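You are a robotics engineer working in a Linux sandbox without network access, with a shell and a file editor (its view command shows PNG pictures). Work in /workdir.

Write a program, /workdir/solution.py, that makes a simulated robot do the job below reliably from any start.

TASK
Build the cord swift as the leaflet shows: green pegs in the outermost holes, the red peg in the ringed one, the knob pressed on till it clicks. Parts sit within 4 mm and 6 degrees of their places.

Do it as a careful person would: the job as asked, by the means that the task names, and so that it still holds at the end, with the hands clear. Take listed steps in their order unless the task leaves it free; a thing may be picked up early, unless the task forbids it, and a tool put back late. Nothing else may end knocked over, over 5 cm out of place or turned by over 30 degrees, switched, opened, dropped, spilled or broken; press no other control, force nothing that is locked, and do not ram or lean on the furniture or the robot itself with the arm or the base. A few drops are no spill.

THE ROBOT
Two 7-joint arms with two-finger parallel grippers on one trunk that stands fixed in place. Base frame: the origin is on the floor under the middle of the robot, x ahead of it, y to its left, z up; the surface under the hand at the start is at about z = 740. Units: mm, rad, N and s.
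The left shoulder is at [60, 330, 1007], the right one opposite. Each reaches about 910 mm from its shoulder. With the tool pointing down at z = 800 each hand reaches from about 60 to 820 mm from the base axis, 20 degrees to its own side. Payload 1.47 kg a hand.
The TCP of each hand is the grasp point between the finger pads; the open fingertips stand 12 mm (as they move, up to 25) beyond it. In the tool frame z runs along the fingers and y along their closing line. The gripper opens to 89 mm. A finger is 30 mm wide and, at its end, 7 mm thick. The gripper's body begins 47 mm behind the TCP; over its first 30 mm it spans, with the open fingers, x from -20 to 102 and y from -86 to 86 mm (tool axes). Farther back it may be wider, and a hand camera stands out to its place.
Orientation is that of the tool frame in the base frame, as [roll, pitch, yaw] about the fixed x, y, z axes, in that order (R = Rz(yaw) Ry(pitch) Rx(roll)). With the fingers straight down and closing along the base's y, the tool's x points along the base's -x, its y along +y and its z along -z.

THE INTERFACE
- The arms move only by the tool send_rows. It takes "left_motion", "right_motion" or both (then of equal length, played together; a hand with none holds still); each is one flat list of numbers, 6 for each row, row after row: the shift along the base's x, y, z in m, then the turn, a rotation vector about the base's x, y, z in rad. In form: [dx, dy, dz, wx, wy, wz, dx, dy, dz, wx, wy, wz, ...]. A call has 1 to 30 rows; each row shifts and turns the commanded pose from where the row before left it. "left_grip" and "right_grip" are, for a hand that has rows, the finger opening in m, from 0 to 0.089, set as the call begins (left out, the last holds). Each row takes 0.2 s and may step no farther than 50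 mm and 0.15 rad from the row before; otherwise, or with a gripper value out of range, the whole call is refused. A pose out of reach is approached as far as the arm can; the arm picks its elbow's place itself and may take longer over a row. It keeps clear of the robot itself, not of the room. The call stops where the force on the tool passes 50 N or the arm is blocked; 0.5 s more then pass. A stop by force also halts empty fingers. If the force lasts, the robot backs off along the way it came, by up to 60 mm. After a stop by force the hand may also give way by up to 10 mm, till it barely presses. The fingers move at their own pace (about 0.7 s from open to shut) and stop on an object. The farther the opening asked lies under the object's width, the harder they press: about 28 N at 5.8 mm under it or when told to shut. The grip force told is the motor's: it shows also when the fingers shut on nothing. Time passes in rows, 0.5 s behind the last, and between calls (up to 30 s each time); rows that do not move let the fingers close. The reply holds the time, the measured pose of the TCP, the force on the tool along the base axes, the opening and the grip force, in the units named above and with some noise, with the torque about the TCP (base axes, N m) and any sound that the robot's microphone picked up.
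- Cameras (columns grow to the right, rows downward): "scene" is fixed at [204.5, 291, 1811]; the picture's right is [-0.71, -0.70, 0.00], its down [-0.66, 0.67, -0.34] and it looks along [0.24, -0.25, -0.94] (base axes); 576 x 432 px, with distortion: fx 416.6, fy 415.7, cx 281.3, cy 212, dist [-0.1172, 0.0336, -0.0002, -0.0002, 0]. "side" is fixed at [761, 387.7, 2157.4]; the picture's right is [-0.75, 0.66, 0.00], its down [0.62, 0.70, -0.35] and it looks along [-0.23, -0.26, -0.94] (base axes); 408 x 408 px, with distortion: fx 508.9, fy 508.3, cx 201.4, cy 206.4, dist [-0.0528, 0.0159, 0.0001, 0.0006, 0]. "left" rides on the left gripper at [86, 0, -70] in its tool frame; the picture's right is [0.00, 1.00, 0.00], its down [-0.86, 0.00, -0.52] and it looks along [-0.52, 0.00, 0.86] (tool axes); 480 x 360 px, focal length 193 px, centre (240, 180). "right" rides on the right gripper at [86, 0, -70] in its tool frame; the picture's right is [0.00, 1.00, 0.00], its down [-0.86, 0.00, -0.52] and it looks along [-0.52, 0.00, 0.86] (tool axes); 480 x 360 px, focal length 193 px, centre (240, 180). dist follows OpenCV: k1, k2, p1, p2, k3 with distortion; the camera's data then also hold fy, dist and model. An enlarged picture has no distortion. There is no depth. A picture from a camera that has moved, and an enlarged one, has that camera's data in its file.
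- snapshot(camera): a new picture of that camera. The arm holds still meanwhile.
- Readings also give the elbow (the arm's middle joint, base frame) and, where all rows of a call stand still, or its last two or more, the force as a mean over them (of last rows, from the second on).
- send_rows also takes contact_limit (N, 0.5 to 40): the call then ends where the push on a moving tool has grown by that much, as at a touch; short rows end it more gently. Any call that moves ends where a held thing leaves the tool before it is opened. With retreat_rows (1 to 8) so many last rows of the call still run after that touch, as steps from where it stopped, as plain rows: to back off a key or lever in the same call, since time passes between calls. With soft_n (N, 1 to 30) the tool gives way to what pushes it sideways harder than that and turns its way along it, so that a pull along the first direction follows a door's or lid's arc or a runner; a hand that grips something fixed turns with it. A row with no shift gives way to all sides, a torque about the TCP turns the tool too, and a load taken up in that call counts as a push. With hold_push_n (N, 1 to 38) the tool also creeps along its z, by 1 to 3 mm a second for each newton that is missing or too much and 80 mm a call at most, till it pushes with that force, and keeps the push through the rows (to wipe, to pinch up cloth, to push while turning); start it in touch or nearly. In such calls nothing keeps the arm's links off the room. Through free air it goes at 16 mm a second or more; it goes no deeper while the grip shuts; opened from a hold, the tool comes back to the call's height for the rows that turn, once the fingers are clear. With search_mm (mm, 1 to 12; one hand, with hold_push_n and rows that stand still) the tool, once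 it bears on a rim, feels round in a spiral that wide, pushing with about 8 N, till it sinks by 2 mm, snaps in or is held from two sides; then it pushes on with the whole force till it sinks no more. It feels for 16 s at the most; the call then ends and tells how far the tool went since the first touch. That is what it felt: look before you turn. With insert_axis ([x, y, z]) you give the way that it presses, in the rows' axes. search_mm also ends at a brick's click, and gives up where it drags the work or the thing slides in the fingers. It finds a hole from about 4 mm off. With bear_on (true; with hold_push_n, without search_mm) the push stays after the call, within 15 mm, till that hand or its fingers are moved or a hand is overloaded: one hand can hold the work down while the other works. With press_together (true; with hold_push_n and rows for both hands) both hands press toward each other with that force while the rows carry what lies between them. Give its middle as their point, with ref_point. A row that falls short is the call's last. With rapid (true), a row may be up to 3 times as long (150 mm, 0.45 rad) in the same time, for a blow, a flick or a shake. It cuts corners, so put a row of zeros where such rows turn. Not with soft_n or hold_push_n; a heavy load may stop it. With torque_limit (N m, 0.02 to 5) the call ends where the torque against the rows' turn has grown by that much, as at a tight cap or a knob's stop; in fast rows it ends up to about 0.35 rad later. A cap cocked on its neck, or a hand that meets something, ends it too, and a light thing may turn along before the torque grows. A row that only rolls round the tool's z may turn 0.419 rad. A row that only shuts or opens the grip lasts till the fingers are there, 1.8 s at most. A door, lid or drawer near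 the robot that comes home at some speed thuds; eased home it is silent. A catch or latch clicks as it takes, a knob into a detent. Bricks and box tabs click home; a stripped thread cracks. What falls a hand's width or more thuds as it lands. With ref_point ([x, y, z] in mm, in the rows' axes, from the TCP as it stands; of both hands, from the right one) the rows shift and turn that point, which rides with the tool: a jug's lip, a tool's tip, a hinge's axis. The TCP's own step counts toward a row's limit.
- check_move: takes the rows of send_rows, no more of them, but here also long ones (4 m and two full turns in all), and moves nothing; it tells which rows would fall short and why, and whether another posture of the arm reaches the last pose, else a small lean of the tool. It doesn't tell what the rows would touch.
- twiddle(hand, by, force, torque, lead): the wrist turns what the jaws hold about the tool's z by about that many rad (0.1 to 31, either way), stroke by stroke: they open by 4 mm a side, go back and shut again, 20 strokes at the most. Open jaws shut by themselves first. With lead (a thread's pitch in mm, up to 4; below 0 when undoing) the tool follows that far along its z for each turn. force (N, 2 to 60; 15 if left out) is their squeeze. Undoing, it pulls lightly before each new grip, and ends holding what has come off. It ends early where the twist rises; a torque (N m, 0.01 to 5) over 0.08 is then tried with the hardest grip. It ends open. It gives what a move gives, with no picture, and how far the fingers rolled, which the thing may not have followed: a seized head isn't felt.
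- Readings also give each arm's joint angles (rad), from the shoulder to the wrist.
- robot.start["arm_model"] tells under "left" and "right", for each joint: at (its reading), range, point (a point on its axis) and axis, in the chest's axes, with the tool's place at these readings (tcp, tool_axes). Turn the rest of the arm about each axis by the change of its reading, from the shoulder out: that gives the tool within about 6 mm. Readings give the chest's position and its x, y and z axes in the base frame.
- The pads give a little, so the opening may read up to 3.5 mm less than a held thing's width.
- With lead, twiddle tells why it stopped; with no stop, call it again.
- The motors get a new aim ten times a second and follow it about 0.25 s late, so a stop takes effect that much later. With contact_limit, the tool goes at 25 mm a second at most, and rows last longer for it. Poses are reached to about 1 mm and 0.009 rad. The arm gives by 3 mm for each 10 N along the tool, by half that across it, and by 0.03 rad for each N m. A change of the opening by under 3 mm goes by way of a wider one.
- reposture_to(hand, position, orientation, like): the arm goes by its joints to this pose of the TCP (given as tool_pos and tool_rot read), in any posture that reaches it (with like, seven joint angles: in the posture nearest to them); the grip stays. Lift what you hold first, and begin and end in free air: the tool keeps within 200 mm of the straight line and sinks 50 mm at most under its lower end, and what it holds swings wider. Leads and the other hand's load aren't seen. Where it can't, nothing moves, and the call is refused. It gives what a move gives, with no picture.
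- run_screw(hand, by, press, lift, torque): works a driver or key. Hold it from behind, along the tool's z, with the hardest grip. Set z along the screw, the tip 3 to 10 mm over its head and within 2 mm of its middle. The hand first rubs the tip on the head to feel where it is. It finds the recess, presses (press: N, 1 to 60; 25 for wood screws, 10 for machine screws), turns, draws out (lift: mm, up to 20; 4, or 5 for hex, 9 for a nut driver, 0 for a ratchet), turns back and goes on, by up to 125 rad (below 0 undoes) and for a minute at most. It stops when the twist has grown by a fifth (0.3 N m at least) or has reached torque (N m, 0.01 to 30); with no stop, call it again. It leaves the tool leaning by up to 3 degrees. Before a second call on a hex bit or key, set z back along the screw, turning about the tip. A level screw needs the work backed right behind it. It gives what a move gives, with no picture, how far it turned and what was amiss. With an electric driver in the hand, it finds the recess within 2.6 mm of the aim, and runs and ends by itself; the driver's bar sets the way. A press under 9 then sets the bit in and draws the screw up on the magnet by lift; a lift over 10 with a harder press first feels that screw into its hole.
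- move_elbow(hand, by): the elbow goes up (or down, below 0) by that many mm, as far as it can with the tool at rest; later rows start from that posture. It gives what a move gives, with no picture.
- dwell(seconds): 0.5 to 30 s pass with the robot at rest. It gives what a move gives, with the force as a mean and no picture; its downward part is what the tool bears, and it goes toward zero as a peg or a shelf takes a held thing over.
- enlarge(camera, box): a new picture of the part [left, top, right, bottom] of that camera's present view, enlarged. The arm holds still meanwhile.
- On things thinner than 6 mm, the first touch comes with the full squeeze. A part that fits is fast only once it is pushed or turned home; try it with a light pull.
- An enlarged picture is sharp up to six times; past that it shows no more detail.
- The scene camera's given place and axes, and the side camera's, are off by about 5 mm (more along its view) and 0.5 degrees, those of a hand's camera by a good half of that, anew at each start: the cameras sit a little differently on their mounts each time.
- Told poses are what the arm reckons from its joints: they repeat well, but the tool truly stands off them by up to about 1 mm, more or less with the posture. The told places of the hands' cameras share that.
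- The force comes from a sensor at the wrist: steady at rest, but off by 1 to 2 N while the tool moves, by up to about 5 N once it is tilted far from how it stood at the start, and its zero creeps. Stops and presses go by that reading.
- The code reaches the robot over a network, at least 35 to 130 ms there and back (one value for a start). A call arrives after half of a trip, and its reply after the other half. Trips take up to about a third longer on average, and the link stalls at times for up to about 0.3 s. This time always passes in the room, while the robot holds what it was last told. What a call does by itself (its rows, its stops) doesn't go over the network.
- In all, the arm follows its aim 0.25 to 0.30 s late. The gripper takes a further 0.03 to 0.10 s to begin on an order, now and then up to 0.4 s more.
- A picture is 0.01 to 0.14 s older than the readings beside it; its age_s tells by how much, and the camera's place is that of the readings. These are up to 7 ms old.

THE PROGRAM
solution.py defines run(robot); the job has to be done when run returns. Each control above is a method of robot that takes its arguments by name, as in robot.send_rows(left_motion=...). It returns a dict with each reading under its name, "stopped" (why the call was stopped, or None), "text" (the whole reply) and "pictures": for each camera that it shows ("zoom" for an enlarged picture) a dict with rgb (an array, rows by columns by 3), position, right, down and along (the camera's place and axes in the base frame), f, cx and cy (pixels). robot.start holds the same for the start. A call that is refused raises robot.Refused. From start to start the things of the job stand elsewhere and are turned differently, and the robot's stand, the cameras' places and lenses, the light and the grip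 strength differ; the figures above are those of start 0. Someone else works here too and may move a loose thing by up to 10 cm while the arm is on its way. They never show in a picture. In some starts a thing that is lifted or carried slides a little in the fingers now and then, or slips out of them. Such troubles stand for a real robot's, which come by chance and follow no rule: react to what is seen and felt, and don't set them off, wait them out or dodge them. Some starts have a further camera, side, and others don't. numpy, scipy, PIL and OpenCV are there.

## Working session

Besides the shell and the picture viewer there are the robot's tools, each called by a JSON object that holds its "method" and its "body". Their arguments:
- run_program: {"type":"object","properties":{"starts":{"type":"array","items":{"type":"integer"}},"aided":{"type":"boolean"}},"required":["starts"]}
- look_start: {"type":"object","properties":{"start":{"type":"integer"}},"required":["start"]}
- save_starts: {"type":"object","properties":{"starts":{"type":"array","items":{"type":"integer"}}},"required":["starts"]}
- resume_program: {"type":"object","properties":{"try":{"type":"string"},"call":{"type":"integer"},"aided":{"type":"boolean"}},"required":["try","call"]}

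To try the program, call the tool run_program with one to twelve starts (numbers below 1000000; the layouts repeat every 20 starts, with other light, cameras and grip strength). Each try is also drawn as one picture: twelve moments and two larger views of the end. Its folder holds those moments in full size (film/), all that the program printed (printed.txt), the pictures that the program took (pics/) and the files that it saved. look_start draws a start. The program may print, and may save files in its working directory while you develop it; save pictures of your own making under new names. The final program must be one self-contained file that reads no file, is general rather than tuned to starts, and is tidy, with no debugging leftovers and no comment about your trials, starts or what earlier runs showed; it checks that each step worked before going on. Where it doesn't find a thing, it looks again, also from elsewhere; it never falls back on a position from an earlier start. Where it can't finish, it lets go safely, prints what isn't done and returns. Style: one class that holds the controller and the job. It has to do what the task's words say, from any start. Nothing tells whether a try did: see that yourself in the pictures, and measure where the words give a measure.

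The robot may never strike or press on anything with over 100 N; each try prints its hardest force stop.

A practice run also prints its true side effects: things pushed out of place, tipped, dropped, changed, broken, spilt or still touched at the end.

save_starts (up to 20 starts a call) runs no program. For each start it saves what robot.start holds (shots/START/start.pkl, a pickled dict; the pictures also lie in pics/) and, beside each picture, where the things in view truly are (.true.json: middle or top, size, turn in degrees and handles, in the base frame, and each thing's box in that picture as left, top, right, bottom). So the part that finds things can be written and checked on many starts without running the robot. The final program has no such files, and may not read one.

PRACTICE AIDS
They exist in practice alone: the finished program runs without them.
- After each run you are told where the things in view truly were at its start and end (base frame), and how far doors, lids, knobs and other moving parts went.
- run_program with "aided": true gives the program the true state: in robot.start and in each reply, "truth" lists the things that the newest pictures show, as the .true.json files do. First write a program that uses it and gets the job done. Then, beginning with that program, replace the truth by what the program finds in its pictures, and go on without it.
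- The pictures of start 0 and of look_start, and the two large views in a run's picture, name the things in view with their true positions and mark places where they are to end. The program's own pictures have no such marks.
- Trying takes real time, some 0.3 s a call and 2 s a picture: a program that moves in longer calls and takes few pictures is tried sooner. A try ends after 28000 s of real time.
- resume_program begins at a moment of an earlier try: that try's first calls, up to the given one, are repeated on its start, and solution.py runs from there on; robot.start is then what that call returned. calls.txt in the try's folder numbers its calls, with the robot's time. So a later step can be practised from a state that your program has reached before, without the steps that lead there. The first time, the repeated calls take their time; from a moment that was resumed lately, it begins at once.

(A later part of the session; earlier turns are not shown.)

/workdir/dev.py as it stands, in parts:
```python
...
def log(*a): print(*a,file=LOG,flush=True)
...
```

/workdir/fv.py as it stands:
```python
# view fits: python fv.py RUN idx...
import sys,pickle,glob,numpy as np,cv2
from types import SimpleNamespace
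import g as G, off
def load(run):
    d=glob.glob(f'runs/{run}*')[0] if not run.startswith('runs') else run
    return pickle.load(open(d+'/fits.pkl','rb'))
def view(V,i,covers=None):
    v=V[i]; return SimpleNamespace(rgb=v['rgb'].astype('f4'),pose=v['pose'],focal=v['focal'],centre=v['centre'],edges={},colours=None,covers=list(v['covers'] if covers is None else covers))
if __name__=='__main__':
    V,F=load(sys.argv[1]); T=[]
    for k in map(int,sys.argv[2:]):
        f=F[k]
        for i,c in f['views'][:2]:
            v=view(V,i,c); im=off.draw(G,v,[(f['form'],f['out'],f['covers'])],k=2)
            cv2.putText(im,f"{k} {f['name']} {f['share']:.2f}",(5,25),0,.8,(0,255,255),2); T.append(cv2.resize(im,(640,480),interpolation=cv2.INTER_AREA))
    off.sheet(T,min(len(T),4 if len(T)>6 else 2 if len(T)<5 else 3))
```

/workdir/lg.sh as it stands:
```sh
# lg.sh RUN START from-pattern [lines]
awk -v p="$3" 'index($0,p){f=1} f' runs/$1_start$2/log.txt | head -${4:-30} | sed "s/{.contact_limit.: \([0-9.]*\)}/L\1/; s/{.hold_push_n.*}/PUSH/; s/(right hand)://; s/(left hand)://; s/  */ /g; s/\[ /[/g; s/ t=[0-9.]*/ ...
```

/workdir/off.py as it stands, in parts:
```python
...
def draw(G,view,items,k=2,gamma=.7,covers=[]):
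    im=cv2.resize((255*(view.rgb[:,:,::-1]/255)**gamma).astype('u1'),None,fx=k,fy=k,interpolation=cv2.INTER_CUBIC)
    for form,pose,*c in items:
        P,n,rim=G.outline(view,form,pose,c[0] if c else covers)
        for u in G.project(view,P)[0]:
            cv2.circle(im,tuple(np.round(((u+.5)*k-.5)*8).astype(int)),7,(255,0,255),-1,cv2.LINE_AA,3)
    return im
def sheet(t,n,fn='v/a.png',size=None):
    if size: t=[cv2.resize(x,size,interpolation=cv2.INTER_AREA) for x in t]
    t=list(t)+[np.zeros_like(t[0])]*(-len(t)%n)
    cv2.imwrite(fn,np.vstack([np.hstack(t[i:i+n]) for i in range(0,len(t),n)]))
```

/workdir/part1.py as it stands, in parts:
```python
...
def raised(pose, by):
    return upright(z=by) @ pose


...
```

```bash
cd /workdir && sh lg.sh 014 9 "LEAVE knob" 30 | grep -v "fit.*other"; grep -h "TROUBLE" -B3 runs/014_start12/log.txt runs/014_start13/log.txt| grep -v "^--" | cut -c1-150; cat > sl.py <<'EOF'
import sys,glob,re
for f in sorted(glob.glob(f'runs/{sys.argv[1]}*/log.txt')):
    L=open(f).read().split('\n'); o=[]
    for i,l in enumerate(L):
        if l.startswith('LEAVE'):
            for m in L[i+1:i+5]:
                g=re.search(r'fit#\d+ (.*) q=(\S+) d=\[(.*?)\] r=\[(.*?)\]',m)
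                if g:
                    d=[float(x) for x in g[3].split()]; r=[float(x) for x in g[4].split()]
                    if max(map(abs,d))>1.9 or max(map(abs,r))>1.6 or float(g[2])<.6: o.append(f"{g[1]} q{g[2]} {d} {r[1]}")
                    break
    print(f.split('/')[1],'; '.join(o))
EOF
python sl.py 014
python - <<'EOF'
import fv,cv2,numpy as np,off
V,F=fv.load('014_start8'); T=[(255*(v['rgb'][:,:,::-1]/255)**.75).astype('u1') for v in V[-6:]]
off.sheet(T,3)
EOF
```

```text
LEAVE knob #217
 truth yellow ball knob [518.0, -32.0, 875.0] 64.0 0 [861.0, 888.0]
 fit#55 knob q=0.98 d=[0.45 0.39 0.09] r=[-0.01 -0.61 -0. ] at=[517.2 -32.67 861.05] yaw=-15.3
 fit#57 dark arm q=0.83 d=[-1.2 0.37 -0. ] r=[0. 0. 0.13] at=[516.69 -33.85 788. ] yaw=89.6
 TEXT 225 ['heard: snap']
 #225 r p=[516.1 -34.6 845.9] F=[-0.5 -0.7 4.5] w31.3 L15 e=[0.11 -0.8 2.26] r=[0.03 0.12 0.08] 
 truth yellow ball knob [517.0, -34.0, 833.0] 64.0 1 [819.0, 847.0]
 fit#58 knob q=0.87 d=[0.14 0.36 0. ] r=[0. 0. 0.] at=[516.97 -34.33 820. ] yaw=-15.4
TAKE green peg 1 #229 r p=[515.1 -33.7 903.3] F=[0.1 0.8 -0.4] w45.2 cost 1.2 tilt 0.15 at [-0.78 0. 106.92]
 truth long green peg [462.0, -310.0, 803.0] -108.0 0 [748.0, 858.0]
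 fit#59 green peg 1 q=0.99 d=[1.33 0.3 -0. ] r=[0.04 -0.09 -0. ] at=[462.45 -309.93 748. ] yaw=-18.3
 #236 r p=[461.8 -309.5 855.8] F=[-0.1 0.4 1.7] w13.9 {} e=[0.1 -0.2 0.9] r=[-0.09 -0.27 -0. ] 
LEAVE green peg 1 #237
 truth long green peg [678.0, -35.0, 891.0] -61.0 0 [836.0, 946.0]
 fit#60 green peg 1 q=0.59 d=[-2.53 -1.6 1.09] r=[0.49 3.83 0.07] at=[681.47 -31.77 836.66] yaw=29.5
 fit#62 pale arm q=0.85 d=[-0.15 -0.29 0. ] r=[0. -0. 0.11] at=[515.9 -33.98 788. ] yaw=-0.4
 TEXT 245 ['heard: pop']
 #245 r p=[679.2 -35.7 899. ] F=[-0.1 0.5 0.6] w13.9 L3.5 e=[0.44 -0.59 11.68] STOP row 8 was asked; the commanded pose now lies on the row'
 #246 r p=[678.9 -35.1 894.3] F=[0.9 1. 3. ] w13.9 PUSH e=[-0.3 0.6 -4.7] r=[-0.18 0.09 0.56] 
 #247 r p=[679. -35.1 893. ] F=[0.7 0.4 3.2] w13.9 L3.5 e=[0.24 0.01 5.68] STOP row 2 was asked; the commanded pose now lies on the row's li
 #248 r p=[679.3 -35.3 892.3] F=[0.4 0.9 3.9] w13.9 PUSH e=[0.3 -0.2 -0.7] r=[0.03 -0.05 -0. ] 
 #249 r p=[679.6 -34.8 892.3] F=[0.1 0.5 3.7] w13.9 L3.5 e=[0.84 0.31 4.98] STOP row 2 was asked; the commanded pose now lies on the row's l
 TEXT 250 ['heard: thud']
 fit#63 green peg 1 q=0.14 d=[-0.93 1.68 0. ] r=[-0. -0. 0.] at=[675.28 -33.86 782. ] yaw=29.7
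TAKE green peg 2 #253 r p=[678. -35.7 950.5] F=[-0.1 0.4 -0.4] w26.7 cost 0.0 tilt 0.00 at [0. 0. 104.96]
 truth long green peg [508.0, -325.0, 803.0] -108.0 0 [748.0, 858.0]
 fit#64 green peg 2 q=0.97 d=[0.97 0.16 -0. ] r=[0.08 0.07 -0. ] at=[507.63 -325.02 748. ] yaw=-18.3
 #260 r p=[507.5 -325.1 852.3] F=[0. 0.2 0.2] w13.9 {} e=[-0.5 0.1 -0.5] r=[-0. 0. 0.11] 
TAKE dark foot #76 t=119.2 l p=[ 431.8  320.  1080.1] F=[ 0.   0.2 -0.1] w=39.6 cost 6.8 tilt 0.00 at [-56.     0.    27.89]
    truth dark swift foot [603.0, 389.0, 754.0] 0.0 0 [740.0, 768.0]
    fit#24 dark foot q=0.07 d=[0.71 8.76 0.  ] r=[-0.    0.   -2.66] at=[611.01 337.85 740.  ] yaw=-2.6 t=0.3
TROUBLE RuntimeError('the dark foot is not where it was') #81
    truth pale swift arm [610.0, 458.0, 750.0] 1.0 0 [740.0, 760.0]
    fit#52 pale arm q=0.71 d=[ 0.18 -0.32  0.  ] r=[-0.   -0.    0.12] at=[610.55 458.26 740.  ] yaw=1.5 t=0.4
   #178 t=269.5 l p=[554.3 456.9 767.7] F=[-0.4  0.1  0.4] w=32.0 {} e=[-0.1  0.2 -0.2] r=[0. 0. 0.]  
TROUBLE RuntimeError('the pale arm is not in the fingers') #179
TAKE knob #207 t=295.3 l p=[497.7  38.5 893. ] F=[-0.2 -0.1 -0.2] w=42.8 cost 5.7 tilt 0.00 at [ 0.    0.   26.55]
    truth yellow ball knob [447.0, -200.0, 754.0] 114.0 0 [740.0, 767.0]
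    fit#54 knob q=0.02 d=[ 4.75 -0.51 -0.  ] r=[ 0.  0. -0.] at=[ 423.24 -220.59  740.  ] yaw=-15.1 t=0.1
TROUBLE RuntimeError('the knob is not where it was') #210
014_start0 pale foot q0.85 [-2.22, 0.85, 1.83] 0.69
014_start1 pale arm q0.82 [-2.23, -0.01, 0.07] 0.05
014_start10 pale foot q0.79 [0.18, 0.14, 3.9] -2.26; pale arm q0.88 [0.09, 0.78, 3.37] -0.1; dark arm q0.94 [-0.56, 0.23, 3.46] 0.7; knob q0.97 [0.33, -0.72, -4.09] 0.18; green peg 4 q1.00 [-0.27, -0.61, 2.42] -0.16; red peg q0.97 [-2.86, 0.21, 2.75] 0.35
014_start11 collar q0.94 [0.54, -0.96, 2.3] -0.38; axle q0.98 [-1.58, -0.9, -0.44] 1.98; dark arm q0.94 [-0.38, -0.2, 1.99] 1.05
014_start12 
014_start13 dark foot q0.95 [-0.07, -0.75, 0.68] -1.89
014_start2 axle q0.98 [0.04, -0.34, -1.99] 1.28
014_start3 red peg q0.97 [-3.07, -0.46, 1.6] 1.08
014_start4 red peg q0.97 [-3.09, 0.13, 2.33] 0.3
014_start7 
014_start8 dark foot q0.97 [-2.3, -0.05, 1.1] -0.24
014_start9 collar q0.60 [-1.97, -1.26, 1.95] -1.56; dark arm q0.85 [-1.45, -0.5, 2.31] -0.15; green peg 1 q0.59 [-2.53, -1.6, 1.09] 3.83; green peg 3 q0.94 [-0.87, -0.3, 2.99] -0.66
```

View /workdir/v/a.png

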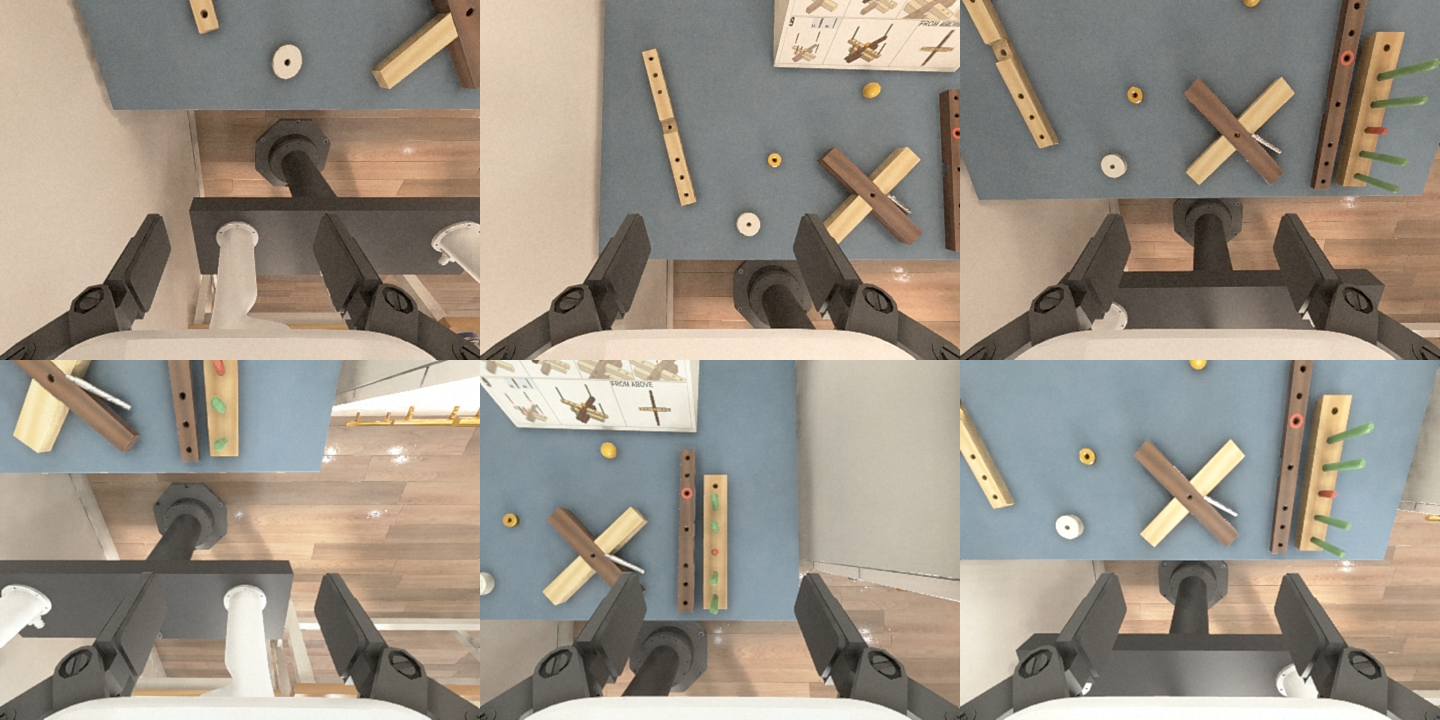

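```bash
cd /workdir
python - <<'EOF'
import fv,cv2,numpy as np,off,g as G
V,F=fv.load('014_start9'); T=[]
for k in (60,61):
    f=F[k]
    for i,c in f['views']:
        v=fv.view(V,i,c); T.append(cv2.resize(off.draw(G,v,[(f['form'],f['out'],f['covers'])]),(480,360),interpolation=cv2.INTER_AREA))
V,F=fv.load('014_start10')
for k in (75,77):
    f=F[k]
    for i,c in f['views']:
        v=fv.view(V,i,c); T.append(cv2.resize(off.draw(G,v,[(f['form'],G.raised(f['out'],12*(k==75)),f['covers'])]),(480,360),interpolation=cv2.INTER_AREA))
off.sheet(T,4)
EOF
```

```text
(no output)
```

View /workdir/v/a.png

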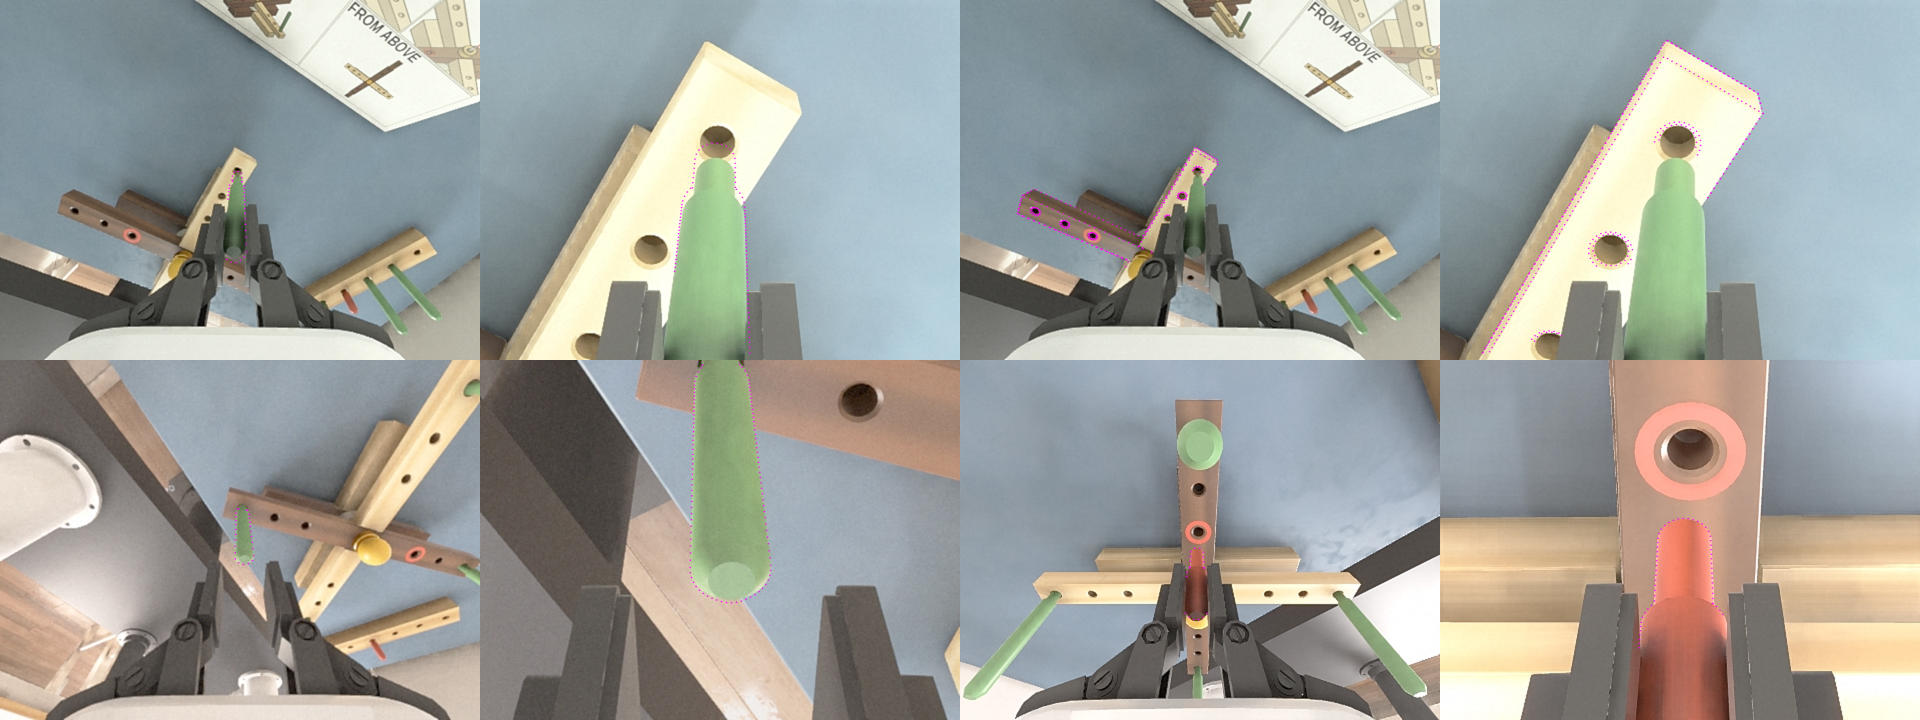

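```bash
cd /workdir && cat > ws.py <<'EOF'
import sys,glob,re
for f in sorted(glob.glob(f'runs/{sys.argv[1]}*/log.txt')):
    t=open(f).read(); o=[]
    for seg in re.split(r'\nLEAVE ',t)[1:]:
        name=seg.split(' #')[0]; seg=seg.split('\nTAKE')[0]
        e=re.findall(r"contact_limit.*? e=\[\s*\S+\s+\S+\s+(\S+?)\s*\]",seg); w=seg.count('hold_push')
        if w and 'peg' not in name: o.append(f'{name} w{w} {e}')
    el=[int(x) for x in re.findall(r'ELBOW (-?\d+)',t)]
    print(f.split('/')[1],'; '.join(o),'elbow',(min(el),max(el)) if el else '', re.findall(r'END.*\] (\d+ \d+)',t))
EOF
python ws.py 014 | cut -c1-260; sh lg.sh 014 10 "LEAVE knob" 9 | grep -v other
python - <<'EOF'
import fv,cv2,numpy as np,off,g as G
T=[]
for r,n in (('014_start3','red peg'),('014_start3','green peg 2'),('014_start2','axle')):
    V,F=fv.load(r); f=[f for f in F if f['name']==n][-1 if n=='axle' else 0]
    f=[f for f in F if f['name']==n and f['sigma'][1]==0.3][0]
    v=fv.view(V,*f['views'][1])
    for P in (f['pose'],f['out']):
        im=off.draw(G,v,[(f['form'],P,[])],k=2); T.append(im[100:720,330:630])
off.sheet(T,6)
EOF
```

```text
014_start0 dark foot w1 ['15.05', '2.95']; axle w6 ['5.25', '5.25', '5.25', '5.94', '5.94', '5.94', '5.1', '5.1', '5.2'] elbow  ['413 33']
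014_start1  elbow  ['626 40']
014_start10 axle w1 ['23.75', '1.45'] elbow  ['863 45']
014_start11 dark foot w1 ['15.29', '2.69'] elbow  ['778 49']
014_start12 dark foot w1 ['14.71', '2.51']; axle w1 ['24.94', '2.54'] elbow  ['546 47']
014_start13 axle w1 ['24.38', '2.08'] elbow  ['572 39']
014_start2 dark foot w1 ['17.09', '4.59'] elbow  ['779 43']
014_start3 dark arm w1 ['10.62', '3.12'] elbow (125, 144) ['817 43']
014_start4 axle w1 ['12.4', '4.2'] elbow  ['914 47']
014_start7 dark foot w1 ['15.31', '3.41'] elbow  ['804 44']
014_start8 dark foot w1 ['15.7', '2.7'] elbow  ['370 36']
014_start9 axle w1 ['10.08', '2.18'] elbow  ['850 45']
LEAVE knob #192
 truth yellow ball knob [399.0, 81.0, 878.0] 146.0 0 [864.0, 891.0]
 fit#52 knob q=0.97 d=[0.33 -0.72 -4.09] r=[0.04 0.18 -0. ] at=[398.44 80.92 864.83] yaw=0.5
 fit#54 dark arm q=0.81 d=[0.21 -0.04 0. ] r=[0. -0. -0.02] at=[398.55 81.78 788. ] yaw=-44.3
 TEXT 201 ['heard: snap']
 #201 r p=[399.7 81.7 842. ] F=[-0.8 -0.5 4.8] w30.7 L15 e=[0.85 0.64 2.53] r=[0.01 -0.09 -0.12] 
 truth yellow ball knob [399.0, 82.0, 833.0] 146.0 1 [819.0, 847.0]
 fit#55 knob q=0.80 d=[-0.04 0.04 0. ] r=[-0. -0. -0.] at=[399.4 82.46 820. ] yaw=0.6
```

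View /workdir/v/a.png

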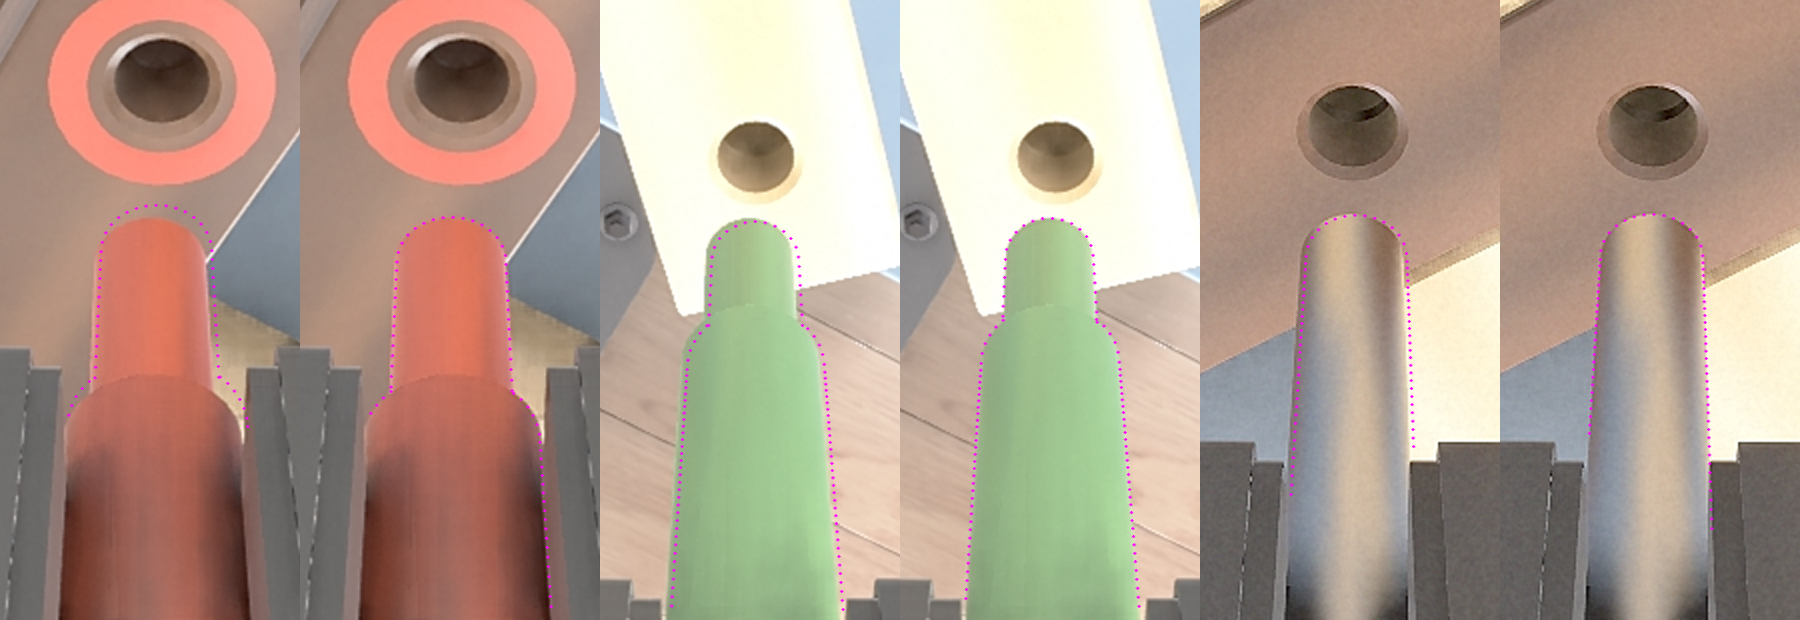

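```bash
cd /workdir && ls && wc -l part*.py dev.py mk.sh && cat mk.sh
```

```text
cal1.py
cal2.py
cal3.py
col.py
dbg.py
dev.py
e1.py
e2.py
e3.py
ex.py
fix9.pkl
fv.py
g.py
geo.py
lay.py
lg.sh
mk.sh
mot.py
off.py
part1.py
part2.py
part3.py
part4.py
pics
runs
shots
sl.py
solution.py
start0
survey_run.py
t1.py
t2.py
t3.py
t4.py
t5.py
v
ws.py
  404 part1.py
   69 part2.py
  123 part3.py
  455 part4.py
   70 dev.py
    1 mk.sh
 1122 total
cd /workdir; cat part1.py part2.py part3.py part4.py > g.py; cat g.py dev.py > solution.py
```

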